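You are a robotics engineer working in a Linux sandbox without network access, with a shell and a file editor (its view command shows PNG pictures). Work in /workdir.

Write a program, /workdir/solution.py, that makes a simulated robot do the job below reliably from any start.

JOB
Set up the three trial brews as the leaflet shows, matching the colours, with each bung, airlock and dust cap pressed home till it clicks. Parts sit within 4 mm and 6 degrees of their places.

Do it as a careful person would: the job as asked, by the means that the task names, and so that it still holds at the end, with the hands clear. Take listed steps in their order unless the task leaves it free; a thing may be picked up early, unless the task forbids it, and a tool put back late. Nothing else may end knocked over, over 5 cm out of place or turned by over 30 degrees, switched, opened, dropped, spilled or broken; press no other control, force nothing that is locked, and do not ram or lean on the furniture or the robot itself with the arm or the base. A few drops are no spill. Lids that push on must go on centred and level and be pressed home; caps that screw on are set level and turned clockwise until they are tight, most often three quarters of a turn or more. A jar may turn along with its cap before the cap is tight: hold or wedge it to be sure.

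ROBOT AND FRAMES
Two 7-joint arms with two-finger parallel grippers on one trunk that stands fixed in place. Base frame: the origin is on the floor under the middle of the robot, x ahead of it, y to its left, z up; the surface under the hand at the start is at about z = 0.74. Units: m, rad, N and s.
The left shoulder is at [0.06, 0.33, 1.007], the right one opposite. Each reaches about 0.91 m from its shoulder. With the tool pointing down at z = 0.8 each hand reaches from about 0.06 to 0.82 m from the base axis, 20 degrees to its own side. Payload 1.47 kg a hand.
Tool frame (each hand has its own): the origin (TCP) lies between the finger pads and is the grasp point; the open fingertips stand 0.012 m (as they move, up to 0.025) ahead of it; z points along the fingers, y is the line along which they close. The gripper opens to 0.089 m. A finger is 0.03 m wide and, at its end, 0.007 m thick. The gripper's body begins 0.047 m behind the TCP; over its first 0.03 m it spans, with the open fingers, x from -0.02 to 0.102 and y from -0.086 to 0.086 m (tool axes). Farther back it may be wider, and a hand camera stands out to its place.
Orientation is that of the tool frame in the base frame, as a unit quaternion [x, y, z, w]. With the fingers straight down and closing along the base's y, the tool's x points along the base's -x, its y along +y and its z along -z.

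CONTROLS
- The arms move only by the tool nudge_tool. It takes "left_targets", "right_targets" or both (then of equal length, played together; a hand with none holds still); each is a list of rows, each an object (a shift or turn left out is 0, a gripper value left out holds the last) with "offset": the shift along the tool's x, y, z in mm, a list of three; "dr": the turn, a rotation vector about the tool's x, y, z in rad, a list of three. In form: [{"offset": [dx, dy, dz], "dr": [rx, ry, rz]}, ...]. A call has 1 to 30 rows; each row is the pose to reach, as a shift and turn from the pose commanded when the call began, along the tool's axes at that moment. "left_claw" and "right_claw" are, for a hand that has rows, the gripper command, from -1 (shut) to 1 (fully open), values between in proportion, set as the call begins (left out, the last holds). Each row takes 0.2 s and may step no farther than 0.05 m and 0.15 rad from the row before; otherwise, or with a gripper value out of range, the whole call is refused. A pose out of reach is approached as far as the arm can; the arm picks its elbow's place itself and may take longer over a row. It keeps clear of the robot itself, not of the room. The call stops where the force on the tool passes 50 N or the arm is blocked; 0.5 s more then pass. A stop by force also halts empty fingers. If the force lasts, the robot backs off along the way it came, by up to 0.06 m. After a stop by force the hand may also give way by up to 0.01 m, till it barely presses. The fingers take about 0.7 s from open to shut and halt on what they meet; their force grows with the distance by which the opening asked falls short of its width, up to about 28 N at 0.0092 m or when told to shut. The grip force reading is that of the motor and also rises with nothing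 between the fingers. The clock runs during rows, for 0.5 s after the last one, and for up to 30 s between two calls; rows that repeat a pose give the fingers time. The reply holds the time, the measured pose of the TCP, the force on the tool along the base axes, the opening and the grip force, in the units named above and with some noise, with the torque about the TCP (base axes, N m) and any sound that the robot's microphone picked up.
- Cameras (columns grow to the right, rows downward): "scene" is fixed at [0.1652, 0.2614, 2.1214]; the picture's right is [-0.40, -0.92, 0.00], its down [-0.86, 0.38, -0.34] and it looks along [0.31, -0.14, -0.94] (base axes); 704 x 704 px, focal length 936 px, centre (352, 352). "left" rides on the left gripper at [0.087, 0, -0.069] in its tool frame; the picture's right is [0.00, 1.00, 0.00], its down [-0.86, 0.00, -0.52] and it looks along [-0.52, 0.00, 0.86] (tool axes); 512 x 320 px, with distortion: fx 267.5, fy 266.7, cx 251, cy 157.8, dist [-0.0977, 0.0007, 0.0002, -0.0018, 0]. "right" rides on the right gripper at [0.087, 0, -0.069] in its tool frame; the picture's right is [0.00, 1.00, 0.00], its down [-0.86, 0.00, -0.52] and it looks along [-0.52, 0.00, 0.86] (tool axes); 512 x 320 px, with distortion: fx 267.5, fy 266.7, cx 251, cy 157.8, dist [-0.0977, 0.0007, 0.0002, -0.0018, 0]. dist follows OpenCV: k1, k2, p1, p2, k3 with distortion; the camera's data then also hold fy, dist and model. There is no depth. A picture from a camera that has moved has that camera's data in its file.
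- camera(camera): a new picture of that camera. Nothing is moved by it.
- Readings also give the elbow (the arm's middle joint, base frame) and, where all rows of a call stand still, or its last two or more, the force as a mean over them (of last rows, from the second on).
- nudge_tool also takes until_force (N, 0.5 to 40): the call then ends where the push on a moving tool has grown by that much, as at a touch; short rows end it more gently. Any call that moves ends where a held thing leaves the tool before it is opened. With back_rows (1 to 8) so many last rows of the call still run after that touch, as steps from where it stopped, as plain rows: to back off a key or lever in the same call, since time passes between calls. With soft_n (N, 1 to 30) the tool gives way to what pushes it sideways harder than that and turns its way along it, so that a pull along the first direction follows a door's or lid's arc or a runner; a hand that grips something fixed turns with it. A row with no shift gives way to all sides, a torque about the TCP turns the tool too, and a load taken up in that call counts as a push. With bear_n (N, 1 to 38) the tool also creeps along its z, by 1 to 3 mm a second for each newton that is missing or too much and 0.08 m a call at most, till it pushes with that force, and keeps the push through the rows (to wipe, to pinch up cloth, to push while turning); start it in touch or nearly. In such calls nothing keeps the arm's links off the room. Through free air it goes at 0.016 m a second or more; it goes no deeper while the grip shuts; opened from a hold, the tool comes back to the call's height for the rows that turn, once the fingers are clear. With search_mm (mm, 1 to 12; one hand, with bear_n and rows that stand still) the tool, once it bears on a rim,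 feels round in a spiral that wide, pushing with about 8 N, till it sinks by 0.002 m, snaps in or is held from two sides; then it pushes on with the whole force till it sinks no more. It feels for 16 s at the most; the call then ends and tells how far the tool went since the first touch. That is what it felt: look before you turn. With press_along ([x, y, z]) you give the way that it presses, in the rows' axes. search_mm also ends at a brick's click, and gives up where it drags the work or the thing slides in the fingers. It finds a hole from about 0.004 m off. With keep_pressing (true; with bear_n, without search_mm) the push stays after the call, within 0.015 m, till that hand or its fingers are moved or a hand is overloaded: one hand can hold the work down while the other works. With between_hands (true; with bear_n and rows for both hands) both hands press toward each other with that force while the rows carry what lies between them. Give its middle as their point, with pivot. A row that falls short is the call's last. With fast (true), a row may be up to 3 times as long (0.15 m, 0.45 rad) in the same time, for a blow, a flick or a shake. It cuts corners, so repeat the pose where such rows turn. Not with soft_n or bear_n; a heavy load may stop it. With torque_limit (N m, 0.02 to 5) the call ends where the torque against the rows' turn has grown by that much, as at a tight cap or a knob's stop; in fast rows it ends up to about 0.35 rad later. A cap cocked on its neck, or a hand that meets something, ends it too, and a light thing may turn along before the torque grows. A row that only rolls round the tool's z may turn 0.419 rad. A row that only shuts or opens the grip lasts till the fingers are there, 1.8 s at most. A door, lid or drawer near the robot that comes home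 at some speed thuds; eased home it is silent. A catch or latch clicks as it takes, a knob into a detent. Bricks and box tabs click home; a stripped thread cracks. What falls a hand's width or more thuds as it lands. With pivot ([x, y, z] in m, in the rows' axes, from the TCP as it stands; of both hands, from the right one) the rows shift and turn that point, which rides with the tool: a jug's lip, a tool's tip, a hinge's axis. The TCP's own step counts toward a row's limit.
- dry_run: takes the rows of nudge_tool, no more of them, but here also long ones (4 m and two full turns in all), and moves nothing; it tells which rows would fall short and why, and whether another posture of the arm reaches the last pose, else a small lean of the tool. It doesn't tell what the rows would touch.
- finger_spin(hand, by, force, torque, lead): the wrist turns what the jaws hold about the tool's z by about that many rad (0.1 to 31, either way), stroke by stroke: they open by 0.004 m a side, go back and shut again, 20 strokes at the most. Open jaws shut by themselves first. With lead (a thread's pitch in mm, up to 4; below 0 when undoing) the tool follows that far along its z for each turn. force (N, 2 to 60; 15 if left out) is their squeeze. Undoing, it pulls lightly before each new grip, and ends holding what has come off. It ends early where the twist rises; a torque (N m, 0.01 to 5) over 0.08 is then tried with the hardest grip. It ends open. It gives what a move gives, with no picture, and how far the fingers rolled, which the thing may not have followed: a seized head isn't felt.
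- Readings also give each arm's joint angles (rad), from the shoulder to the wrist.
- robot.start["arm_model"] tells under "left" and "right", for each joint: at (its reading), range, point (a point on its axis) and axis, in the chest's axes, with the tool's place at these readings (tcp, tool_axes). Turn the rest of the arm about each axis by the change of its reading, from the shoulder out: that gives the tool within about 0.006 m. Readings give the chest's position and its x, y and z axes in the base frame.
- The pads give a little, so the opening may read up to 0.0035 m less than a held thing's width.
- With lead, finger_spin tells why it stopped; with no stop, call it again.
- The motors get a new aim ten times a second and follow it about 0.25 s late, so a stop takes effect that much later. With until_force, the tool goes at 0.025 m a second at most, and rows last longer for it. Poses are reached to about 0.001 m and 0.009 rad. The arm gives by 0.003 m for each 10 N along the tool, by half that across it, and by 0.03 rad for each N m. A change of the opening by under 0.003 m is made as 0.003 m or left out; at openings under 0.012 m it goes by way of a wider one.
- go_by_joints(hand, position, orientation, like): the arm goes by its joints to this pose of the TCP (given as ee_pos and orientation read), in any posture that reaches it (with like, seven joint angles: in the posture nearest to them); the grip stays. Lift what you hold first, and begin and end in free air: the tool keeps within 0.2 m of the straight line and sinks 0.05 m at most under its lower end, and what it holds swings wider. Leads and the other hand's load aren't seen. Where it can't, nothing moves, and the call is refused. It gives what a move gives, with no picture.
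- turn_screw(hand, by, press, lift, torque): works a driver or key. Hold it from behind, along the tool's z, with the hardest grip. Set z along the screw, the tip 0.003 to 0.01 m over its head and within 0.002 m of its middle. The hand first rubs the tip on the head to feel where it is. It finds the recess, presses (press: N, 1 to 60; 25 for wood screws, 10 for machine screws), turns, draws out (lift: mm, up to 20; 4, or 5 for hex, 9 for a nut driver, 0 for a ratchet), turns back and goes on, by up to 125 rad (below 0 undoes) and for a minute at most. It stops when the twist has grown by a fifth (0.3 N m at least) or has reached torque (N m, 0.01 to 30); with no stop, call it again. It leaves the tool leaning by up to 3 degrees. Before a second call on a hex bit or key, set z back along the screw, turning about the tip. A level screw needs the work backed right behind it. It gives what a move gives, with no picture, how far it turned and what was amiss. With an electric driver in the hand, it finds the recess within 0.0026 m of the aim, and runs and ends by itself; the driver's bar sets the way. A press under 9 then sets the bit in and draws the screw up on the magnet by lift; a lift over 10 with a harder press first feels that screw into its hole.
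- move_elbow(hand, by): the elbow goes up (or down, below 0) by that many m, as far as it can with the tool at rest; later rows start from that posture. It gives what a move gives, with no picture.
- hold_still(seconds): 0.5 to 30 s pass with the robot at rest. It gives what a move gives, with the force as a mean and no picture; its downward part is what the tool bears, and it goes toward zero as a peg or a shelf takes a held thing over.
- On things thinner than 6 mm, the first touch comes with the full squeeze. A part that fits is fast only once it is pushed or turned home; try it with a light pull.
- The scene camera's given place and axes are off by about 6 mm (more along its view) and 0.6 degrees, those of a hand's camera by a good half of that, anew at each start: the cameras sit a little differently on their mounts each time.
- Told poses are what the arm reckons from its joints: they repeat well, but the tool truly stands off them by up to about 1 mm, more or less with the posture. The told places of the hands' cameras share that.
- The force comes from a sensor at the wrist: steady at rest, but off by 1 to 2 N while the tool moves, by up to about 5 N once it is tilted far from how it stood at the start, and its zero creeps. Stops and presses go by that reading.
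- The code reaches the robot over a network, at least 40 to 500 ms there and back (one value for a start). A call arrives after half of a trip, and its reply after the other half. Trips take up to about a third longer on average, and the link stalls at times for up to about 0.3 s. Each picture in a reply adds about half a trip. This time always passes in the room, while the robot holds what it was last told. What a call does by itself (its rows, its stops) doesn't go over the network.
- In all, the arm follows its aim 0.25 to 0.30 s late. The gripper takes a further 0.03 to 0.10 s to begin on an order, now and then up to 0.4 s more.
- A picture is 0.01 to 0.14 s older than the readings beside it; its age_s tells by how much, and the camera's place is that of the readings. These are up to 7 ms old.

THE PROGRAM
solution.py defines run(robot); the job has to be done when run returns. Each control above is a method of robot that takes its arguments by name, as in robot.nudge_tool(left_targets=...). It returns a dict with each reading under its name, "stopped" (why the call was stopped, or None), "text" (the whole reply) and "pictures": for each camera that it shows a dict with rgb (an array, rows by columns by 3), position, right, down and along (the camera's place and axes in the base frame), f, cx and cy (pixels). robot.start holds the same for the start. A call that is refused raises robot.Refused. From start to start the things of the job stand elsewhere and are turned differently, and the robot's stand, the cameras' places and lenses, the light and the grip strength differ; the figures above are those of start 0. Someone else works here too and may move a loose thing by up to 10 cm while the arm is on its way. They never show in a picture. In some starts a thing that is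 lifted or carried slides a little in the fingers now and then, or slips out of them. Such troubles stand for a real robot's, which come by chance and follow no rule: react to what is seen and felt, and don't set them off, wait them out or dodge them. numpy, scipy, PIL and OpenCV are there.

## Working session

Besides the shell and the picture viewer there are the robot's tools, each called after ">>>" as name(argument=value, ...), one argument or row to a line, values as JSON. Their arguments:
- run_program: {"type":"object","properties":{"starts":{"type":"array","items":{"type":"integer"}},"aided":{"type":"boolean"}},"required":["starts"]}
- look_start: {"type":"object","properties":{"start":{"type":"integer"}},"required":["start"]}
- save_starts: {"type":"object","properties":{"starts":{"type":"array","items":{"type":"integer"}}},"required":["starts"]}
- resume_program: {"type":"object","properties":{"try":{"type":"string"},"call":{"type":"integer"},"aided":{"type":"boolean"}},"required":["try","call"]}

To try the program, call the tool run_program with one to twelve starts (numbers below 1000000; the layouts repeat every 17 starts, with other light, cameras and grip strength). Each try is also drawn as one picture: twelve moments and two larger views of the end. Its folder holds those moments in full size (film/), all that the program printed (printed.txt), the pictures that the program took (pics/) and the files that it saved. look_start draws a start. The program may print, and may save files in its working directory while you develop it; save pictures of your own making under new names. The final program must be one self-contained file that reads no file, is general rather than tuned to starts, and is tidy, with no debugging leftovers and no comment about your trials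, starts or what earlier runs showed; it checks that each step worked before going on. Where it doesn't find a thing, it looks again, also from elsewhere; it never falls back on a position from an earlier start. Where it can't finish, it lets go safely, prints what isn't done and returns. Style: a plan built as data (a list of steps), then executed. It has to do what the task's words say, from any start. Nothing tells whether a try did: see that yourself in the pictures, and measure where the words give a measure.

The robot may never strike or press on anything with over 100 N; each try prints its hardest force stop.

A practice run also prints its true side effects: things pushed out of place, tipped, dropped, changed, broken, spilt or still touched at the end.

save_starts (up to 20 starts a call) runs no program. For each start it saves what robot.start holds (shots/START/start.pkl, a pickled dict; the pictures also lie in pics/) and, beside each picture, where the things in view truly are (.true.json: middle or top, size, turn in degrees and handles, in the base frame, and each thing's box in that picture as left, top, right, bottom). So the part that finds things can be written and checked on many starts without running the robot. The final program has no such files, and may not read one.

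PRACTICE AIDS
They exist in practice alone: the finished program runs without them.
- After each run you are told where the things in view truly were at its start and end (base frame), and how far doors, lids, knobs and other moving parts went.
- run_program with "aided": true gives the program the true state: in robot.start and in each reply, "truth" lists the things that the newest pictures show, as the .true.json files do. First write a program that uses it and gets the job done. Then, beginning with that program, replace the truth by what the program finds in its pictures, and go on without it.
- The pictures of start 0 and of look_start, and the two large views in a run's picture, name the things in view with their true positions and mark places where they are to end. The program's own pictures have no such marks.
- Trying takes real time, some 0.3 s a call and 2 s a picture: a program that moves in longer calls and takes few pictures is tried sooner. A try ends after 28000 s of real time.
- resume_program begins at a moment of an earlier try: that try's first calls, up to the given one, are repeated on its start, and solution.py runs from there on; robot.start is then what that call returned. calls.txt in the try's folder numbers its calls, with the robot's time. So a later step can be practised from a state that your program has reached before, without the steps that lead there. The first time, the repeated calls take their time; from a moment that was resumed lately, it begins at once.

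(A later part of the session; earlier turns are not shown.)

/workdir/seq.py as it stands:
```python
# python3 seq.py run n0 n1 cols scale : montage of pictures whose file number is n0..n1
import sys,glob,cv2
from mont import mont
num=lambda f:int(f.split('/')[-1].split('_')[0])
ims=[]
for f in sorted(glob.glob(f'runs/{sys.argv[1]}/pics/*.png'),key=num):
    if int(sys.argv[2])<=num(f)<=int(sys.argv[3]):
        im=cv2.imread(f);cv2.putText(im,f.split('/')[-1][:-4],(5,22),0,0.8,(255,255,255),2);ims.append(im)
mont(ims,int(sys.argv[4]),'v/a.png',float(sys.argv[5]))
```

```bash
cd /workdir && cat src/h_arm.py src/j_plan.py
```

```text
# ----------------------------------------------------------------------------------------------
# Moving an arm
# ----------------------------------------------------------------------------------------------
WIDE_OPEN = 0.089
AMPLE_MARGIN, TIGHT_MARGIN = 0.04, 0.018                           # kept from things on the way
GRIPPER_BOXES = (((-0.021, -0.05, -0.075), (0.021, 0.05, -0.043)), ((-0.038, -0.05, -0.15), (0.038, 0.05, -0.075)),
                 ((-0.058, -0.017, -0.114), (-0.03, 0.017, -0.078)))
GRIPPER_BALLS = ((0.093, 0, -0.079, 0.026), (0.07, 0, -0.096, 0.016), (0.05, 0, -0.11, 0.016), (0, -0.05, -0.165, 0.02),
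                 (0, 0, -0.17, 0.048), (0, 0, -0.21, 0.048), (0, 0, -0.25, 0.048), (0, 0, -0.28, 0.05))


@lru_cache
def hand_balls(millimetres):
    """Balls (x, y, z, radius) that cover the hand at an opening, in the tool frame."""
    boxes = finger_boxes(millimetres / 1000) + list(GRIPPER_BOXES)
    covers = [(0.009, 0.0), (0.014, 0.001), (0.02, 0.003), (0.03, 0.004)] * 2 + [(0.03, 0.008)] * 3
    return np.vstack([grid(*(np.linspace(a, b, 2 + int((b - a) / spacing)) for a, b in zip(*box)), [radius])
                      for box, (spacing, radius) in zip(boxes, covers)] + [GRIPPER_BALLS])


def hand_room(things, tools, gap, enough, tips_only=False):
    """How far the hand stays from some things at each of many poses."""
    balls = hand_balls(round(1000 * gap))
    balls = balls[balls[:, 3] == 0] if tips_only else balls
    return np.concatenate([clearance(things, apply(tools[i:i + 200], balls[:, :3]), balls[:, 3], enough)
                           for i in range(0, len(tools), 200)] + [[]])


class Arm:
    """One arm with its gripper and camera."""

    def __init__(self, robot, readings, hand):
        self.robot, self.readings, self.hand = robot, readings, hand
        chest = pose(np.array(readings["chest axes"]).T, readings["chest position"])
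        self.kinematics = Kinematics(readings["arm_model"][hand], chest)
        self.picture = readings["pictures"][hand]
        self.camera = Camera(self.picture, self.tool)
        self.parked = self.kinematics.solve(pose(leaning(0.0, 0.0), self.kinematics.shoulder + (0.22, 0, 0.12))[None])[0][0]
        self.held = None            # the part in the jaws, in the tool frame
        self.clicks = 0

    @property
    def tool(self):
        return pose(Rotation.from_quat(self.read("orientation")).as_matrix(), self.read("ee_pos"))

    @property
    def posture(self):
        return np.array(self.read("joint angles"))

    @property
    def gap(self):
        return min(max(self.read("finger_gap"), 0.0), WIDE_OPEN)

    @property
    def force(self):
        return np.array(self.read("force"))

    def read(self, name):
        return self.readings[f"{self.hand}_{name}"]

    def call(self, control, **arguments):
        """Runs a control and takes up its readings. Returns why it was stopped, if it was."""
        try:
            reply = getattr(self.robot, control)(**arguments)
        except self.robot.Refused as refusal:
            raise NoWay(f"a move was refused ({refusal})") from refusal
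        self.readings.update(reply)
        self.clicks += (reply.get("heard") or "").count("snap")
        stopped = reply.get("stopped") or ""
        if self.held and ("left the tool" in stopped or self.gap < 0.004):
            lost, self.held = self.held, None
            raise Trouble(f"the {lost} slipped out of the fingers")
        return "" if "left the tool" in stopped else stopped

    def nudge(self, rows, **options):
        return self.call("nudge_tool", **{f"{self.hand}_targets": rows}, **options)

    def jaws(self, gap):
        self.nudge([{"offset": [0, 0, 0]}], **{f"{self.hand}_claw": float(np.clip(2 * gap / WIDE_OPEN - 1, -1, 1))})

    def line(self, goal, step=0.02, **options):
        """Goes straight towards a pose. Returns why it was stopped, if it was."""
        change = np.linalg.inv(self.tool) @ goal
        shift, swing = change[:3, 3], turn_of(change[:3, :3])
        count = int(np.clip(np.ceil(max(norm(shift) / step, norm(swing) / 0.1)), 1, 30))
        return self.nudge([{"offset": (1000 * share * shift).tolist(), "dr": (share * swing).tolist()}
                           for share in np.arange(1, count + 1) / count], **options)

    def move(self, goal, within=0.001, step=0.02):
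        """Goes straight to a pose through free air."""
        for _ in range(3):
            stopped = self.line(goal, step)
            if stopped:
                raise Trouble(f"the hand was stopped ({stopped})")
            if norm(self.tool[:3, 3] - goal[:3, 3]) < within:
                return

    def rise(self, by):
        self.move(shifted(self.tool, by), within=0.01, step=0.03)

    def view(self):
        """The latest picture."""
        return View(self.camera, self.picture, self.tool, self.gap)

    def look(self):
        self.call("hold_still", seconds=0.5)
        self.call("camera", camera=self.hand)
        self.picture = self.readings["pictures"][self.hand]
        view = self.view()
        view.paint()
        return view

    def links(self, postures):
        """Tool poses, and balls that cover the arm from the elbow to the wrist. The two arms are mirror images."""
        tools, points, axes = self.kinematics.forward(postures)
        elbow, wrist = points[:, 3], points[:, 5]
        outward, back, across = np.swapaxes(axes[:, 3:6], 0, 1) * np.sign(self.kinematics.shoulder[1])
        balls = ((elbow, 0.085), (elbow + 0.075 * outward, 0.062), (wrist + 0.265 * back + 0.07 * outward, 0.06),
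                 (wrist + 0.265 * back, 0.06), (wrist + 0.18 * back, 0.065), (wrist + 0.1 * back + 0.03 * across, 0.065),
                 (wrist - 0.05 * across, 0.068), (wrist + 0.05 * across, 0.068))
        return tools, np.stack([middle for middle, _ in balls], 1), np.array([radius for _, radius in balls])

    def body(self, posture):
        """The whole arm as something to keep clear of."""
        tools, middles, radii = self.links(posture)
        upper = np.linspace(self.kinematics.shoulder, middles[0, 0], 4)
        hand = apply(tools[0], np.array([[0, 0, -0.02], [0.03, 0, -0.1], [0, 0, -0.19], [0, 0, -0.27]]))
        return Balls(np.vstack([middles[0], upper, hand]), np.r_[radii, [0.09] * 4, 0.09, 0.1, 0.07, 0.07])

    def room(self, postures, things):
        """Tool poses, and how far the arm, the hand and what it holds stay from some things."""
        tools, middles, radii = self.links(postures)
        rooms = [clearance(things, middles, radii), hand_room(things, tools, self.gap, 0.06)]
        if self.held:
            middles, radii = self.held.balls()
            rooms.append(clearance(things, apply(tools, middles), radii))
        return tools, np.min(rooms, 0)

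    def waypoints(self, start, goal):
        """Postures through which a way between two postures may lead."""
        ends, random = self.kinematics.forward([start, goal])[0], np.random.default_rng(round(self.readings["clock"]))
        tools, seeds = [], []
        for share, rise, back in itertools.product((0, 0.25, 0.5, 0.75, 1), (0.05, 0.13, 0.24), (0, 0.25)):
            tool = blend(*ends, share)
            towards = (self.kinematics.shoulder - tool[:3, 3]) * (1, 1, 0)
            tools.append(shifted(tool, rise * UP + back * (towards + random.normal(0, 0.05, 3))))
            seeds.append(start + share * (goal - start))
        postures, reached = self.kinematics.follow(np.array(tools), seeds)
        return np.vstack([postures[reached], self.parked])

    def route(self, goal, things, margin):
        """Postures that lead to a goal clear of some things, with an open bottle kept about upright; none if there is no way."""
        nodes = np.vstack([self.posture, goal, self.waypoints(self.posture, goal)])
        ends, rooms = self.room(nodes[:2], things)

        def leans(tools):
            return angle_between(tools[:, :3, :3] @ self.held.axis, UP) if self.held and self.held.kind.liquid else np.zeros(1)

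        def passable(start, end):
            tools, room = self.room(np.linspace(start, end, 4 + int(np.abs(end - start).max() / 0.05)), things)
            away = norm(tools[:, None, :3, 3] - ends[:, :3, 3])
            needed = np.minimum((np.minimum(rooms - 0.002, 0.7 * rooms) + 0.25 * away).min(1), margin)
            return np.all(room >= needed) and leans(tools).max() <= leans(ends).max() + 0.4

        lengths, checked = cdist(nodes, nodes) + 0.3, set()
        for _ in range(150):
            distances, onward = dijkstra(lengths, indices=1, return_predecessors=True)
            if np.isinf(distances[0]):
                break
            path = [0]
            while path[-1] != 1:
                path.append(onward[path[-1]])
            for i, j in zip(path, path[1:]):
                if (i, j) not in checked and not passable(nodes[i], nodes[j]):
                    lengths[i, j] = lengths[j, i] = np.inf
                    break
                checked.add((i, j))
            else:
                return list(nodes[path[1:]])
        return []

    def swing(self, start, goal):
        """Goes by the joints to a posture; in shorter legs where the tool would sag, stray or turn far, or where it is refused."""
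        tools = self.kinematics.forward(np.linspace(start, goal, 21))[0]
        places, turning = tools[:, :3, 3], np.abs(goal - start).max()
        strays = norm(places - np.linspace(places[0], places[-1], len(places))).max() > 0.12
        if not strays and turning < 2.2 and places[:, 2].min() > places[(0, -1), 2].min() - 0.03:
            with contextlib.suppress(NoWay):
                stopped = self.call("go_by_joints", hand=self.hand, position=places[-1].tolist(), like=goal.tolist(),
                                    orientation=Rotation.from_matrix(tools[-1, :3, :3]).as_quat().tolist())
                if stopped:
                    raise Trouble(f"the arm was stopped ({stopped})")
                return
        if turning < 0.2:
            return self.move(tools[-1], within=0.01)
        self.swing(start, (start + goal) / 2)
        self.swing((start + goal) / 2, goal)

    def travel(self, goal, things):
        if norm((self.kinematics.forward(goal)[0][0] - self.tool).ravel()) > 0.015:
            route = self.route(goal, things, AMPLE_MARGIN) or self.route(goal, things, TIGHT_MARGIN)
            if not route:
                raise NoWay("there is no clear way for the arm")
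            for posture in route:
                self.swing(self.posture, posture)
# ----------------------------------------------------------------------------------------------
# Planning how to take, set down and see a part
# ----------------------------------------------------------------------------------------------
SPINS = pose(turn(circle(24)[:, None] * UP))
OPENINGS = ((0.016, 0.0), (0.008, 0.7))                             # wider than the part, and the cost of that
TOUCHING = 0.0015                                                   # the least room for the hand
HOVER = 0.075                                                       # how far over its goal the hand stops to look
PRESSING_GAP = 0.022


@dataclass(eq=False)
class Hold:
    tool: np.ndarray        # in the part's frame
    width: float
    use: int
    cost: float
    family: tuple           # holds that differ only by a shift


@dataclass(eq=False)
class Reach:
    """A tool pose, and how an arm gets there: from a posture, straight along a way."""
    arm: Arm
    tool: np.ndarray
    way: np.ndarray         # from the goal back to where it begins
    posture: np.ndarray
    opening: float
    cost: float
    hold: Hold = None


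def contact(tools, grip):
    """For tool poses round a part's axis: how long a line the pads touch of a cylinder, and the height of its middle."""
    low, high, radius, _ = grip
    heights = np.arange(low + 0.0005, high, 0.001)
    points = apply(np.linalg.inv(tools), grid((-0.004, 0.004), [0], heights))
    depth = fingertip(2 * radius) - points[..., 2]
    touched = ((np.abs(points[..., 0]) < 0.016) & (depth > 0) & (depth < 0.034)).reshape(len(tools), 2, -1).all(1)
    return 0.001 * touched.sum(1), touched @ heights / np.maximum(touched.sum(1), 1)


@lru_cache
def holds(kind):
    """The ways in which the jaws can hold a kind of part."""
    found, below = [], Part.standing(BELOW[kind], "", (kind.sinks - BELOW[kind].height) * UP)
    whole = Part.standing(kind, "", np.zeros(3))
    for grip, degrees, side, aside in itertools.product(kind.grips, range(0, 181, 15), (1, -1), np.arange(-0.012, 0.013, 0.004)):
        low, high, radius, use = grip
        axes = leaning(0.0, np.radians(degrees), side)
        tools = pose(axes, grid([aside], [0], np.arange(low - 0.02, high + 0.02, (high - low) / 12)) - axes[:, 2] * (fingertip(2 * radius) - 0.015))
        length, middle = contact(tools, grip)
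        cost = (1.5 * (1 - np.minimum(length / min(high - low, 0.024), 1)) + 15 * np.abs(middle - (low + high) / 2)
                + 20 * abs(aside) + 0.5 * (degrees / 90) ** 2 + 0.2 * (side < 0))
        possible = (length > 0.0055) & (hand_room([whole], tools, 2 * radius + 0.008, 0.01) > TOUCHING)
        seats = possible & (hand_room([below], tools, 2 * radius, 0.01) > TOUCHING) & (degrees <= 90) & (use != FOR_SHIFTING)
        for chosen, own_use in ((seats, use), (possible & (use != FOR_UPRIGHT) & ~seats.any(), FOR_SHIFTING)):
            found += [Hold(tools[i], 2 * radius, own_use, cost[i], (low, degrees, side)) for i in np.flatnonzero(chosen)]
    if kind.height < WIDE_OPEN - 0.01:
        for side, aside, depth in itertools.product((1, -1), (-0.008, 0, 0.008), (0.006, 0.011)):
            axes = np.array([[0, 0, 1], [side, 0, 0], [0, side, 0]])
            tool = pose(axes, whole.middle - axes @ (aside, 0, fingertip(kind.height) - depth))
            found.append(Hold(tool, kind.height, FOR_SHIFTING, 1.2 + 30 * abs(aside) - 30 * depth, ("ends", side)))
    return found


def presses(degrees):
    """Tool poses with the fingertips on top of the origin, at leans up to some degrees."""
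    leans = np.radians(np.arange(0, degrees + 1, 15))
    return [Hold(pose(axes, -axes @ (-0.016 * (lean > 0), 0, fingertip(PRESSING_GAP))), PRESSING_GAP,
                 FOR_ALL, 2 * lean + 0.3 * (lean > 0), (lean,)) for lean, axes in zip(leans, leaning(0.0, leans))]


def rate(arm, tools, ways, costs, groups, width, opening, things, floor, close):
    """Adds to the costs of tool poses, and gives the postures at the start of their ways.

    The hand keeps well clear of the things, and just clear of the floor and what is close to it on purpose.
    Costs turn infinite where a pose can't be reached, or where its group has better ones."""
    postures = np.zeros((len(tools), 7))

    def judge(test, kept=len(tools)):
        order = np.lexsort((costs, groups))
        costs[order[np.arange(len(order)) - np.searchsorted(groups[order], groups[order]) >= kept]] = np.inf
        alive = np.flatnonzero(np.isfinite(costs))
        if len(alive):
            costs[alive] += test(alive)

    def penalty(room, ample):
        return np.where(room > TOUCHING, ramp(room, ample, TOUCHING) ** 2, np.inf)

    def reachable(alive):
        there, strain = arm.kinematics.solve(tools[alive], 2)
        postures[alive], reached = arm.kinematics.follow(shifted(tools[alive], ways[alive]), there, 6)
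        room = np.minimum(*(clearance(things + floor, *arm.links(ends)[1:]) for ends in (there, postures[alive])))
        return np.where(reached, strain + arm.kinematics.strain(postures[alive]) / 2, np.inf) + penalty(room, 0.04)

    def along_way(alive):
        poses = [shifted(tools[alive], share * ways[alive]) for share in (0, 0.2, 0.5, 1)]
        return (2 * penalty(np.min([hand_room(things, at, opening, 0.012) for at in poses], 0), 0.012)
                + penalty(np.min([hand_room(floor + close, at, opening, 0.004) for at in poses], 0), 0.0035))

    judge(lambda alive: np.where((tools[alive, 2, 2] < 0.24) & (np.abs(tools[alive, 2, 1]) < 0.55), 2 * np.abs(tools[alive, 2, 1]), np.inf))
    judge(lambda alive: penalty(hand_room(floor, tools[alive], width, 0.004, tips_only=True), 0.0035))
    judge(lambda alive: 0.5 * penalty(hand_room(things, tools[alive], opening, 0.008, tips_only=True), 0.008), kept=40)
    judge(along_way, kept=4)
    judge(reachable, kept=2)
    return postures


def fingertips(tools, gap):
    return apply(tools, grid([0], (-gap / 2, gap / 2), [fingertip(gap)]))


def reaches(arm, frames, options, things, floor, close, openings=OPENINGS, shunned=()):
    """The best way to reach each of some holds on a part that may be at any of some frames, the best first.

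    The fingertips keep off the shunned places if they can."""
    best = {}
    for width, (spare, extra) in itertools.product({hold.width for hold in options}, openings):
        own = [hold for hold in options if hold.width == width]
        if min((reach.cost for reach in best.values()), default=np.inf) < extra + 0.5 and extra:
            continue
        tools = (frames @ np.array([hold.tool for hold in own])[:, None]).reshape(-1, 4, 4)
        across = tools[:, :3, 1]
        ways, opening = HOVER * unit(UP - across * across[:, 2:]), min(width + spare, WIDE_OPEN)
        families = np.unique([str(hold.family) for hold in own], return_inverse=True)[1]
        groups = (families[:, None] * len(frames) + np.arange(len(frames))).ravel()
        costs = np.repeat([hold.cost + extra for hold in own], len(frames))
        for place in shunned:
            costs += 1.5 * ramp(norm(fingertips(tools, width) - place), 0.025, 0.005).sum(1)
        postures = rate(arm, tools, ways, costs, groups, width, opening, things, floor, close)
        costs += 0.1 * norm(postures - arm.posture)
        for i in np.flatnonzero(np.isfinite(costs)):
            hold = own[i // len(frames)]
            if hold not in best or costs[i] < best[hold].cost:
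                best[hold] = Reach(arm, tools[i], ways[i], postures[i], opening, costs[i], hold)
    return sorted(best.values(), key=lambda reach: reach.cost)


def best_of_families(found, count=2):
    chosen = []
    for reach in found:
        if sum(other.hold.family == reach.hold.family for other in chosen) < count:
            chosen.append(reach)
    return chosen


def viewpoints(arm, points, things, blockers, like=None):
    """Postures from which the camera has some points in plain sight, with their costs and the directions of sight.

    Those are best in which the tool is turned like a given pose: the camera then errs as it does on the held part."""
    if arm.held and arm.held.kind.liquid:
        axis = arm.tool[:3, :3] @ arm.held.axis
        axes = SPINS[:, :3, :3] @ turn(unit(np.cross(axis, UP)) * angle_between(axis, UP)) @ arm.tool[:3, :3]
    else:
        axes = leaning(*grid(circle(12), np.radians((-20, 0, 25, 50, 70))).T)
    middle, eye = points.mean(0), arm.camera.on_tool[:3, 3]
    distance = 0.17 + min(norm(points - middle).max(), 0.07)
    spots = np.array([(0.5, 0.36), (0.25, 0.36), (0.75, 0.36), (0.5, 0.2)])
    sights = arm.camera.sight(spots * arm.camera.shape[::-1]) @ arm.camera.on_tool[:3, :3].T
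    targets = np.vstack([eye + far * sights for far in distance + np.array((0, 0.06, 0.12))])
    tools = pose(axes[:, None], middle - np.einsum("aij,tj->ati", axes, targets)).reshape(-1, 4, 4)
    slant = angle_between(middle - apply(tools, eye), -UP)
    costs = 3 * (slant - 0.7) ** 2 + np.where(slant > 1.1, np.inf, 0)
    if like is not None:
        across = unit(like[:3, 1] * (1, 1, 0))
        shifts = grid(np.arange(-3, 4) * 0.03, np.arange(-3, 4) * 0.04, np.arange(-2, 3) * 0.035)
        tools = np.concatenate([tools, shifted(like, shifts @ np.array([across, np.cross(UP, across), UP]))])
        costs = np.r_[costs + 3, 4 * norm(shifts)]
    view, eyes = arm.view(), apply(tools, eye)
    view = masked(view, [arm.held.moved(view.tool)] if arm.held else [])
    seen = sample(cv2.erode(view.open, np.ones((15, 15)), borderValue=0), view.project(apply(view.tool @ np.linalg.inv(tools), points)))
    usable = np.flatnonzero(np.isfinite(costs) & (seen.mean(1) > 0.4))
    if not len(usable):
        return np.zeros((0, 7)), np.zeros(0), np.zeros((0, 3))
    lines = points[:, None] + (eyes[usable, None, None] - points[:, None]) * np.linspace(0.1, 0.7, 7)[:, None]
    seen = seen[usable] * (clearance(blockers, lines, enough=0.004) > 0.002)
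    postures, strain = arm.kinematics.solve(tools[usable], 2)
    rays = middle - eyes[usable]
    costs = costs[usable] + strain + 8 * (norm(rays) - distance) + 5 * (1 - seen.mean(1))
    usable = np.flatnonzero(costs < 10)
    usable = usable[arm.room(postures[usable], things)[1] > 0.02] if len(usable) else usable
    return postures[usable], costs[usable], unit(rays[usable])
```

```bash
cd /workdir && python3 seq.py 038_start209 425 527 4 0.75; cat probe_tail.py; cat resume_tail.py; cat build.py; cat src/c_kin.py
```

```text
def run(robot):
    import pickle
    readings = dict(robot.start)
    readings["pictures"] = dict(left=robot.camera(camera="left")["pictures"]["left"], right=robot.camera(camera="right")["pictures"]["right"])
    arm = Arm(robot, readings, "right")
    for az, lean, p in ((110, 100, (0.33, -0.02, 1.30)), (125, 110, (0.45, 0.02, 1.32)), (130, 95, (0.5, 0.08, 1.42))):
        tool = pose(leaning(np.radians(az), np.radians(lean)), p)
        q, s = arm.kinematics.solve(tool[None], 8)
        print(q.round(2), s)
        try:
            arm.swing(arm.posture, q[0]); arm.look()
        except Trouble as t:
            print(t)

dev_run = run
PLAN[:] = [step for step in PLAN if step.stage in (0, 2, 7)]
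def run(robot):
    class Shim:
        start = dict(robot.start, pictures={h: robot.camera(camera=h)["pictures"][h] for h in HANDS})
        def __getattr__(s, name): return getattr(robot, name)
    dev_run(Shim())
import glob,sys
s='\n\n'.join(open(f).read().strip('\n')+'\n' for f in sorted(glob.glob('src/*.py')))
if 'dev' in sys.argv: s+=open('dev_tail.py').read().replace('exec(DEV_TRACES)',open('dev_traces.py').read())
open('solution.py','w').write(s);compile(s,'solution.py','exec');print(len(s.split('\n')),'lines')
# ----------------------------------------------------------------------------------------------
# Arm kinematics
# ----------------------------------------------------------------------------------------------
class Kinematics:
    """Forward and inverse kinematics of one arm, for many postures at once."""

    MARGIN = 0.2                                                    # kept from the joint limits
    PULL = np.array([0.0, 0.0, 1.0, 0.0, 0.12, 0.0, 0.03])          # how much each joint prefers 0

    def __init__(self, model, chest):
        self.at = np.array(model["at"])
        self.low, self.high = np.array(model["range"]).T + [[self.MARGIN], [-self.MARGIN]]
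        self.points = apply(chest, np.array(model["point"]))
        self.axes = unit(np.array(model["axis"]) @ chest[:3, :3].T)
        axes = Rotation.from_matrix(np.array(model["tool_axes"]).T).as_matrix()
        self.tool = chest @ pose(axes, model["tcp"])
        self.shoulder = self.points[0]
        self.cross = np.array([np.cross(np.eye(3), axis) for axis in self.axes])
        low, high = self.low.copy(), self.high.copy()
        low[[0, 2, 6]], high[[0, 2, 6]] = (-2.0, -0.7, 0), (2.0, 0.7, 0)
        postures = np.random.default_rng(0).uniform(low, high, (40000, 7))
        tools, points, _ = self.forward(postures)
        useful = (points[:, 3, 2] > self.shoulder[2]) & (tools[:, 0, 3] > 0.1) & (tools[:, 2, 2] < 0.4)
        self.seeds, self.seed_tools = postures[useful], tools[useful]
        self.seed_tree = cKDTree(self._key(self.seed_tools))

    @staticmethod
    def _key(tools):
        return np.hstack([tools[:, :3, 3] - 0.2 * tools[:, :3, 2], 0.2 * tools[:, :3, 2]])

    def forward(self, postures):
        """Tool poses, and a point on each joint's axis with that axis."""
        change = np.atleast_2d(postures) - self.at
        count = len(change)
        rotation, shift = np.tile(np.eye(3), (count, 1, 1)), np.zeros((count, 3))
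        points, axes = np.empty((count, 7, 3)), np.empty((count, 7, 3))
        sines, versines = np.sin(change)[..., None, None], 1 - np.cos(change)[..., None, None]
        for j, cross in enumerate(self.cross):
            points[:, j], axes[:, j] = rotation @ self.points[j] + shift, rotation @ self.axes[j]
            rotation = rotation @ (np.eye(3) + sines[:, j] * cross + versines[:, j] * (cross @ cross))
            shift = points[:, j] - rotation @ self.points[j]
        return pose(rotation, shift) @ self.tool, points, axes

    def follow(self, goals, postures, rounds=14, pull=0.0):
        """Postures near the given ones that reach the goals, and whether they do."""
        postures = np.array(postures, float)
        for left in range(rounds, -1, -1):
            tools, points, axes = self.forward(postures)
            swing = Rotation.from_matrix(goals[:, :3, :3] @ np.swapaxes(tools[:, :3, :3], 1, 2)).as_rotvec()
            miss = np.hstack([goals[:, :3, 3] - tools[:, :3, 3], 0.25 * swing])
            if not left:
                return postures, norm(miss) < 0.001
            levers = np.cross(axes, tools[:, None, :3, 3] - points)
            jacobian = np.concatenate([levers, 0.25 * axes], 2)
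            pressed = np.maximum(postures - self.high + 0.2, 0) + np.minimum(postures - self.low - 0.2, 0)
            wish = -(pull * self.PULL * postures + pressed) * (left > 4)
            miss = miss - np.einsum("nji,nj->ni", jacobian, wish)
            gram = np.swapaxes(jacobian, 1, 2) @ jacobian + 2e-4 * np.eye(6)
            step = wish + (jacobian @ np.linalg.solve(gram, miss[..., None]))[..., 0]
            step *= np.minimum(1, 0.6 / np.maximum(np.abs(step).max(1, keepdims=True), 1e-9))
            postures = np.clip(postures + step, self.low, self.high)

    def strain(self, postures):
        """How awkward postures are: twisted, near a limit, stretched or with a straight wrist."""
        _, points, axes = self.forward(postures)
        room = np.minimum(postures - self.low, self.high - postures)
        stretch = norm(points[:, 4] - self.shoulder)
        straight = np.abs(np.sum(axes[:, 4] * axes[:, 6], 1))
        return (0.5 * (self.PULL * postures ** 2).sum(1) + 2 * np.maximum(0.4 - room, 0).sum(1)
                + 30 * np.maximum(stretch - 0.605, 0) + 15 * np.maximum(straight - 0.95, 0)
                + 10 * np.maximum(self.shoulder[2] + 0.03 - points[:, 3, 2], 0))

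    def solve(self, goals, tries=3):
        """For each goal: the least awkward posture and its strain, infinite if there is none."""
        _, nearest = self.seed_tree.query(self._key(goals), tries)
        nearest, many = nearest.ravel(), np.repeat(goals, tries, 0)
        seeds, tools = self.seeds[nearest], self.seed_tools[nearest]
        sense = np.sign(self.axes[6] @ self.tool[:3, 2])
        seeds[:, 6] = sense * np.arctan2(np.sum(many[:, :3, 0] * tools[:, :3, 1], 1),
                                         np.sum(many[:, :3, 0] * tools[:, :3, 0], 1))
        postures, reached = self.follow(many, seeds, pull=0.7)
        strain = np.where(reached, self.strain(postures), np.inf).reshape(-1, tries)
        rows, best = np.arange(len(goals)), strain.argmin(1)
        return postures.reshape(-1, tries, 7)[rows, best], strain[rows, best]
```

View /workdir/v/a.png

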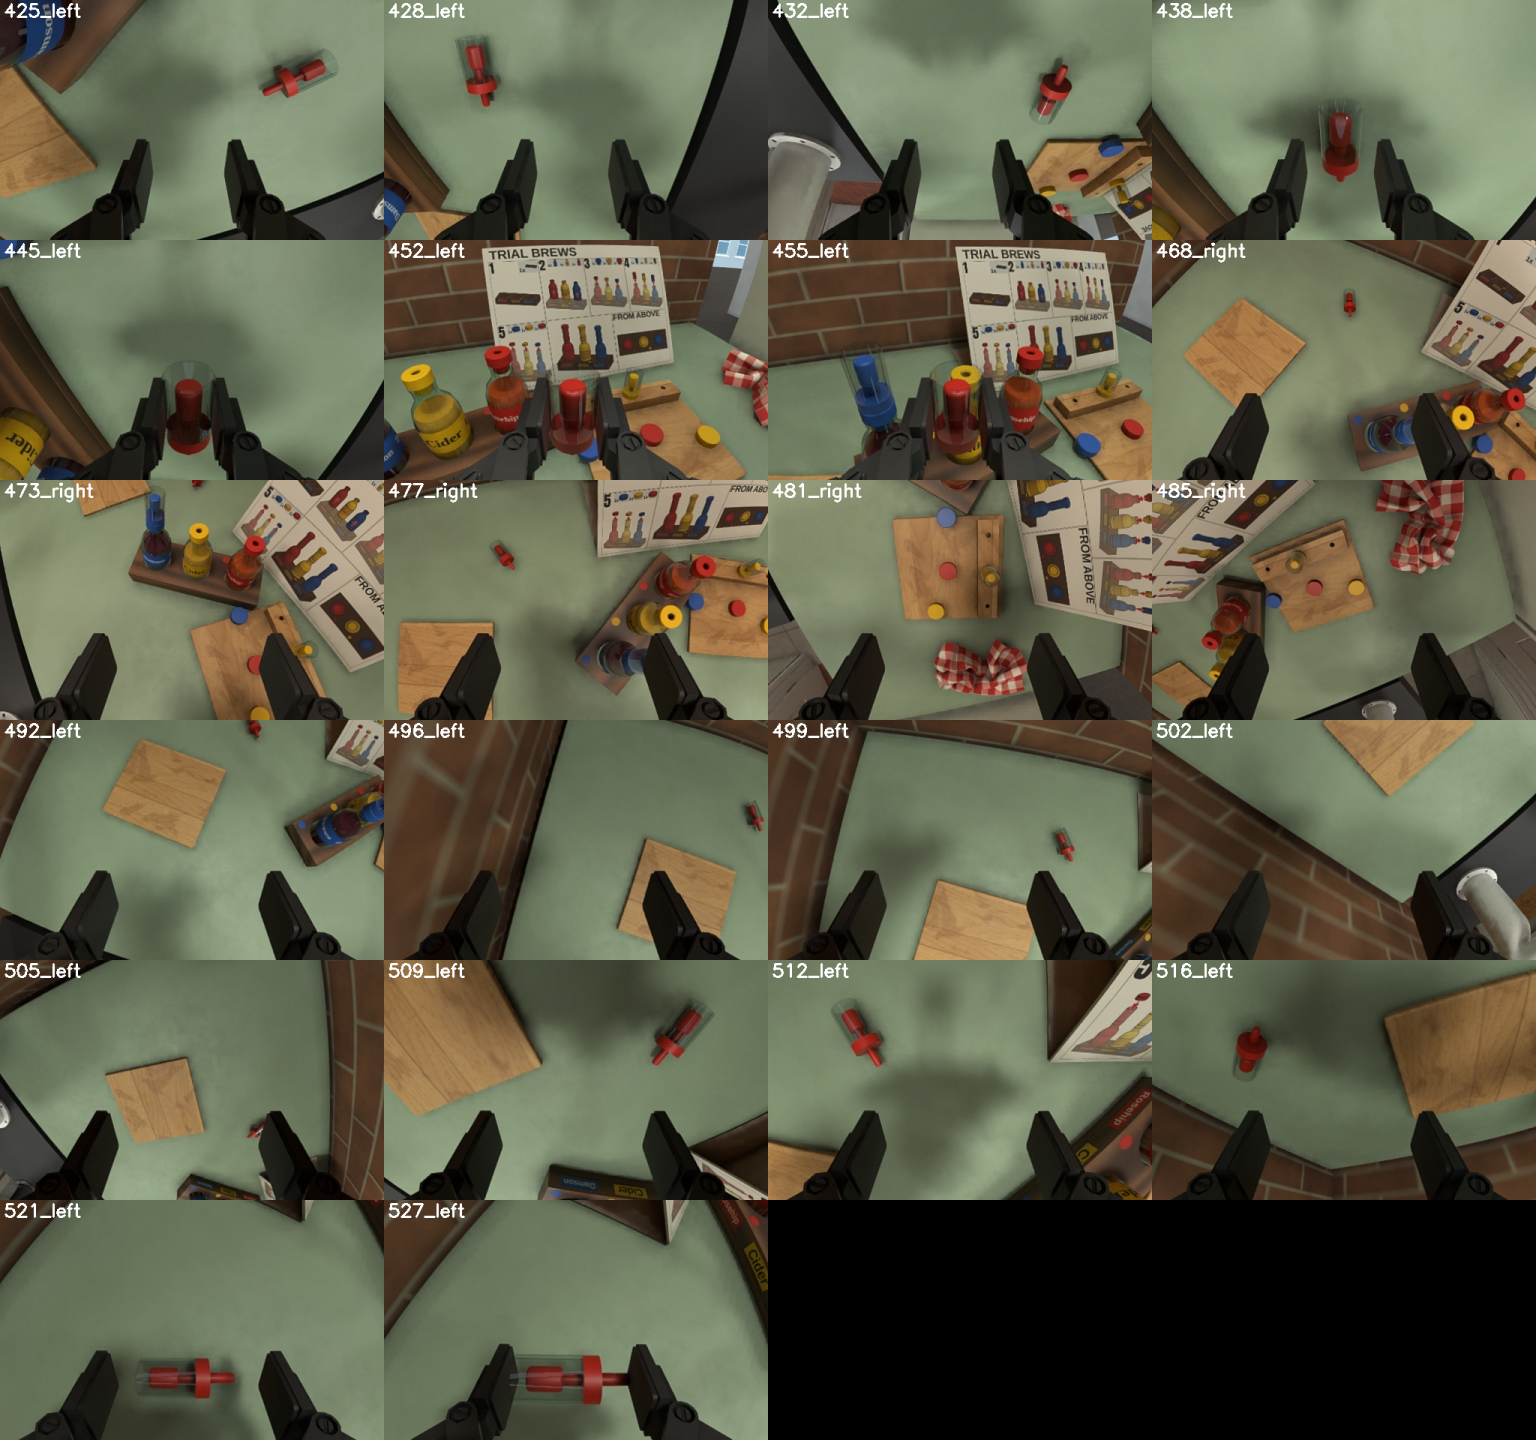

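```bash
cd /workdir; cat > solution.py <<'E'
import pickle
def run(robot):
    s = dict(robot.start)
    pickle.dump(s, open("start.pkl", "wb"))
    for k in s:
        if k.startswith("left_") or k in ("stopped", "clock"): print(k, s[k])
    robot.camera(camera="scene"); robot.camera(camera="left")
E
```

```text
(no output)
```

>>> resume_program(
  try="038_start209",
  call=412,
)

```text
start 209: the program ran to its end; ended at 576 s after 2 calls; force stops 1, the hardest at 50 N; side effects: brew red lock is still touched; picture: runs/039_start209/film.png
truly, at the start (base frame, m): bottle holder middle [0.617, -0.102, 0.76], turned 103.0 degrees; trial bottle middle [0.599, 0.279, 0.817], turned 8.0 degrees; trial bottle middle [0.578, 0.115, 0.817], turned -165.0 degrees; trial bottle middle [0.473, 0.238, 0.817], turned 174.0 degrees; bored bung middle [0.473, -0.487, 0.764], turned -119.0 degrees; airlock middle [0.723, -0.335, 0.755], turned -3.0 degrees; dust cap middle [0.571, -0.395, 0.756], turned -91.0 degrees; bored bung middle [0.468, -0.313, 0.764], turned 36.0 degrees; airlock middle [0.651, -0.397, 0.788], turned -91.0 degrees; dust cap middle [0.538, -0.483, 0.756], turned -134.0 degrees; bored bung middle [0.514, -0.378, 0.764], turned 149.0 degrees; airlock middle [0.646, -0.538, 0.755], turned -84.0 degrees; dust cap middle [0.575, -0.291, 0.756], turned 97.0 degrees; bottle board middle [0.545, 0.191, 0.745], turned -97.0 degrees; gingham napkin middle [0.576, -0.718, 0.761], its own corners [[0.541, -0.667, 0.74], [0.487, -0.739, 0.74], [0.686, -0.816, 0.74], [0.647, -0.649, 0.74]], 32% lying open
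truly, at the end (base frame, m): bottle holder middle [0.617, -0.101, 0.76], turned 103.0 degrees; trial bottle middle [0.638, -0.189, 0.821], turned 6.0 degrees; trial bottle middle [0.618, -0.1, 0.821], turned 164.0 degrees; trial bottle middle [0.598, -0.013, 0.821], turned 174.0 degrees; bored bung middle [0.638, -0.189, 0.89], turned -59.0 degrees; airlock middle [0.569, -0.101, 0.992], turned 33.0 degrees; dust cap middle [0.571, -0.395, 0.756], turned -91.0 degrees; bored bung middle [0.618, -0.1, 0.889], turned 51.0 degrees; airlock middle [0.651, -0.397, 0.788], turned -91.0 degrees; dust cap middle [0.538, -0.483, 0.756], turned -134.0 degrees; bored bung middle [0.598, -0.013, 0.889], turned -180.0 degrees; airlock middle [0.598, -0.013, 0.919], turned 54.0 degrees; dust cap middle [0.575, -0.291, 0.756], turned 97.0 degrees; bottle board middle [0.544, 0.191, 0.745], turned -97.0 degrees; airlock board middle [0.576, -0.395, 0.756], turned -91.0 degrees; trial brew leaflet middle [0.843, -0.372, 0.873], turned -88.0 degrees
stopped None
clock 576.2
left_ee_pos [0.555, -0.0975, 1.0043]
left_orientation [0.711, -0.094, 0.691, 0.091]
left_force [-0.3, -0.7, 0.8]
left_ft_torque [0.05, 0.15, 0.1]
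left_finger_gap 0.0296
left_grip_force 27.5
left_joint angles [1.002, 0.684, 0.003, 1.943, 0.824, -1.175, -0.372]
left_elbow [0.1809, 0.139, 1.2009]
```

>>> resume_program(
  try="038_start209",
  call=413,
)

```text
start 209: the program ran to its end; ended at 580 s after 2 calls; force stops 0; side effects: brew red lock is still touched; brew blue lock is still touched; picture: runs/040_start209/film.png
truly, at the start (base frame, m): bottle holder middle [0.617, -0.102, 0.76], turned 103.0 degrees; trial bottle middle [0.599, 0.279, 0.817], turned 8.0 degrees; trial bottle middle [0.578, 0.115, 0.817], turned -165.0 degrees; trial bottle middle [0.473, 0.238, 0.817], turned 174.0 degrees; bored bung middle [0.473, -0.487, 0.764], turned -119.0 degrees; airlock middle [0.723, -0.335, 0.755], turned -3.0 degrees; dust cap middle [0.571, -0.395, 0.756], turned -91.0 degrees; bored bung middle [0.468, -0.313, 0.764], turned 36.0 degrees; airlock middle [0.651, -0.397, 0.788], turned -91.0 degrees; dust cap middle [0.538, -0.483, 0.756], turned -134.0 degrees; bored bung middle [0.514, -0.378, 0.764], turned 149.0 degrees; airlock middle [0.646, -0.538, 0.755], turned -84.0 degrees; dust cap middle [0.575, -0.291, 0.756], turned 97.0 degrees; bottle board middle [0.545, 0.191, 0.745], turned -97.0 degrees; gingham napkin middle [0.576, -0.718, 0.761], its own corners [[0.541, -0.667, 0.74], [0.487, -0.739, 0.74], [0.686, -0.816, 0.74], [0.647, -0.649, 0.74]], 32% lying open
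truly, at the end (base frame, m): bottle holder middle [0.593, -0.224, 0.76], turned 134.0 degrees; trial bottle middle [0.655, -0.289, 0.821], turned 37.0 degrees; trial bottle middle [0.593, -0.223, 0.821], turned -165.0 degrees; trial bottle middle [0.533, -0.165, 0.824], turned -157.0 degrees; bored bung middle [0.655, -0.289, 0.89], turned -28.0 degrees; airlock middle [0.637, -0.188, 0.993], turned 29.0 degrees; dust cap middle [0.588, -0.453, 0.756], turned -104.0 degrees; bored bung middle [0.593, -0.223, 0.889], turned 82.0 degrees; airlock middle [0.665, -0.477, 0.788], turned -104.0 degrees; dust cap middle [0.537, -0.532, 0.756], turned -147.0 degrees; dust cap middle [0.616, -0.353, 0.756], turned 83.0 degrees; trial brew leaflet middle [0.843, -0.372, 0.873], turned -88.0 degrees; airlock board middle [0.593, -0.458, 0.756], turned -104.0 degrees
stopped None
clock 579.5
left_ee_pos [0.6238, -0.1849, 1.0063]
left_orientation [0.712, -0.1, 0.69, 0.089]
left_force [-5.0, 4.6, -1.4]
left_ft_torque [0.32, 0.21, -0.31]
left_finger_gap 0.0291
left_grip_force 27.0
left_joint angles [1.621, 1.517, -1.464, 1.15, 2.859, -0.211, -1.381]
left_elbow [0.0969, 0.035, 1.0169]
```

```bash
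cd /workdir && ls runs/039_start209 runs/039_start209/pics runs/040_start209/pics | tail -30; cat ld.py | head -40; cat src/i_scene.py
```

```text
runs/039_start209:
calls.txt
film
film.png
pics
printed.txt
solution.py
start.pkl

runs/039_start209/pics:
457_scene.json
457_scene.png
458_left.json
458_left.png

runs/040_start209/pics:
459_scene.json
459_scene.png
460_left.json
460_left.png
import glob,pickle,time
from mont import mont
exec(compile('\n\n'.join(open(f).read() for f in sorted(glob.glob('src/*.py'))),'src','exec'))
np.set_printoptions(suppress=True, linewidth=200, precision=3)
def cams_of(ds):
    out=[]
    for d in ds:
        c=Camera.__new__(Camera);c.__dict__.update(d);out.append(c)
    return out
def fat(s,cams):
    v=View.__new__(View);v.camera,v.raw,v.told,v.on_tool,v.gap=cams[s[0]],*s[1:];v.settle();v.paint();return v
def grey(m): return cv2.cvtColor(np.uint8(m),cv2.COLOR_GRAY2BGR)
# ----------------------------------------------------------------------------------------------
# What is known of the table
# ----------------------------------------------------------------------------------------------
class Scene:
    def __init__(self, arms):
        self.bases = [Balls(arm.kinematics.shoulder - np.arange(0, 0.3, 0.05)[:, None] * UP, np.full(6, 0.085))
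                      for arm in arms]
        self.floor = [Box.between((0.15, -1, 0), (1.5, 1, 0.92))]  # until the table has been seen
        self.fixtures = [Box.between((0.85, -1, 0), (1.5, 1, 1.01)), Box.between((-1, 0.55, 0), (2, 2, 2.5)),
                         Box.between((-1, -2, 0), (2, -0.66, 2.5))]
        self.leaflet, self.cloth, self.table, self.holder = [], [], None, None
        self.loose = {}             # by kind and colour
        self.placed = {colour: [] for colour in COLOURS}
        self.doubted = True         # whether the whole table has to be looked at again

    @property
    def filled(self):
        return [colour for colour in COLOURS if self.placed[colour]]

    def brew(self, colour):
        """What stands in a well so far, as one part."""
        return self.holder.content(BREW_WITH[self.placed[colour][-1]], colour)

    def seat(self, kind, colour):
        """A part as it is to end."""
        return Part.standing(kind, colour, self.holder.well(colour) + (BREW_WITH[kind].height - kind.height - BOTTLE.sinks) * UP)

    def parts(self, without=None):
        """The loose parts and the brews, but for the one that a given part is or belongs to."""
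        parts = list(self.loose.values()) + [self.brew(colour) for colour in self.filled]
        return [part for part in parts if not without or part.colour != without.colour or part.distance(without.middle) > 0]

    def furniture(self):
        return self.bases + self.fixtures + self.leaflet + self.cloth + ([self.holder.box()] if self.holder else [])

    def missing(self):
        return [(kind, colour) for kind in KINDS for colour in COLOURS
                if (kind, colour) not in self.loose and kind not in self.placed[colour]]

    def later(self, kind):
        """The scene as it will be when the turn of a kind of part has come."""
        scene, earlier = copy.copy(self), KINDS[:KINDS.index(kind)]
        scene.placed = {colour: list(earlier) for colour in COLOURS}
        scene.loose = {key: part for key, part in self.loose.items() if part.kind not in earlier}
        return scene

    def take_in(self, views):
        """Finds everything anew in views of the whole table."""
        if self.table is None:
            table = find_table(views)
            (_, right, _), (back, left, _) = FLOOR_PLAN[table].min(0), FLOOR_PLAN[table].max(0)
            boards = find_boards(views, table)
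            self.floor = [Box.between((-0.1, -1.5, 0), (1.5, 1.5, TABLE))] + boards[:2]
            self.fixtures = boards[2:] + [Box.between((back + 0.01, -2, 0), (2, 2, 2.5)),
                                          Box.between((-1, left + 0.03, 0), (2, 2, 2.5)),
                                          Box.between((-1, -2, 0), (2, right - 0.03, 2.5))]
            self.table = table
        self.leaflet = find_leaflet(views) or self.leaflet
        holder = find_holder(views, self.table, self.holder, self.filled)
        self.holder, self.doubted = holder or self.holder, not holder
        if not holder:
            raise Trouble("the holder is not in sight")
        self.loose, known = {}, self.floor[1:] + self.leaflet + [holder.box()]
        self.cloth = find_cloth([masked(view, self.parts()) for view in views], self.table, known) or self.cloth
        self.search(views)

    def search(self, views):
        """Looks in some views for the parts whose place isn't known."""
        cells = FLOOR_PLAN[np.ix_(self.table.any(1), self.table.any(0))]
        solid = self.leaflet + [self.holder.box()]
        for group, colour in itertools.product((KINDS[:1], KINDS[1:]), COLOURS):
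            kinds = [kind for kind in group if (kind, colour) in self.missing()]
            if kinds:
                taken = self.floor[1:] + self.furniture() + [part for part in self.parts()
                                                             if part.colour == colour or part.kind.liquid]
                points = sightings(views, colour + " bottle" * kinds[0].liquid, cells, taken, 3 * len(kinds) + 1)
                for part in find_parts(views, kinds, colour, points, solid):
                    self.loose[part.kind, colour] = part

    def of(self, views, part):
        """The views that show a part, without what stands before it."""
        others = [other for other in self.parts(without=part) if norm(other.middle - part.middle) < 0.25]
        return [unblocked(view, part, others) for view in views if showing([view], part.middle) or showing([view], part.top)]

    def review(self, views, wanted):
        """Fits a part and its neighbours to new views, and looks for those that are no longer there."""
        count = len(self.loose)
        for key, part in list(self.loose.items()):
            near = self.of(views, part) if norm(part.middle - wanted.middle) < 0.16 else []
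            if len(near) > (0 if part is wanted else 2):
                starts = [part] + (guesses(near, part.kind, part.colour, part.middle, [])[:2] if part is wanted else [])
                fits = [settled(near, start) for start in starts]
                fit = max(fits, key=lambda fit: credibility(near, fit))
                if credibility(near, fit) > CREDIBLE:
                    self.loose[key] = fit
                elif credibility(near, fit) < ABSENT:
                    del self.loose[key]
        key = wanted.kind, wanted.colour
        if self.loose.get(key) is wanted:
            del self.loose[key]
        if len(self.loose) < count:
            self.search(views)
        if wanted.kind == CAP and key in self.loose:
            self.loose[key] = faced(self.of(views, self.loose[key]), self.loose[key])

    def fit_brew(self, views, brew):
        """A brew as the views show it; None if they don't."""
        near = self.of(views, brew)
        rocking = np.c_[np.eye(3)[:2] * brew.kind.height / 2, np.eye(3)[:2]]
        fits = [fit_edges(near, brew, np.vstack([0.1 * SLIDING, 0.02 * UNTURNED[2:], lean * rocking]))
                for lean in (0.02, 0.08) if near]
        scores = [credibility(near, fit) - penalty for fit, penalty in zip(fits, (0, 0.12))]
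        return fits[np.argmax(scores)] if max(scores, default=0) > CREDIBLE else None

    def follow(self, views, kind, colour):
        """Finds the holder again in close views, and gives what stands below the seat of a part.

        A hand that holds a bottle from the side may get only flat views of the holder."""
        for anew in (False, True):
            holder = (find_holder(views, self.table, self.holder, self.filled) if anew
                      else align_holder(views, self.holder, self.filled))
            if kind == BOTTLE and not holder:
                holder = align_holder(views, self.holder, self.filled, steep=0.2)
            self.holder = holder or self.holder
            brew = None if kind == BOTTLE else self.fit_brew(views, self.holder.content(BELOW[kind], colour))
            if holder and kind == BOTTLE or brew and (holder or anew or brew.lean < 0.06):
                return brew
        raise Trouble(f"the place of the {colour} {kind.name} is not seen")

    def free_spots(self, count):
        """Places on the table with plenty of room round them."""
        spots = FLOOR_PLAN[ndimage.binary_erosion(self.table, iterations=round(0.1 / CELL))][::7] + TABLE * UP
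        scores = (clearance(self.furniture() + self.parts(), spots[:, None] + 0.015 * UP, enough=0.13)
                  + 2 * clearance(self.floor[1:], spots[:, None], enough=0.06)
                  - 0.15 * np.hypot(spots[:, 0] - 0.45, np.abs(spots[:, 1]) - 0.25))
        chosen = []
        for _ in range(count):
            chosen.append(spots[scores.argmax()])
            scores[norm(spots - chosen[-1]) < 0.2] = -np.inf
        return chosen
```

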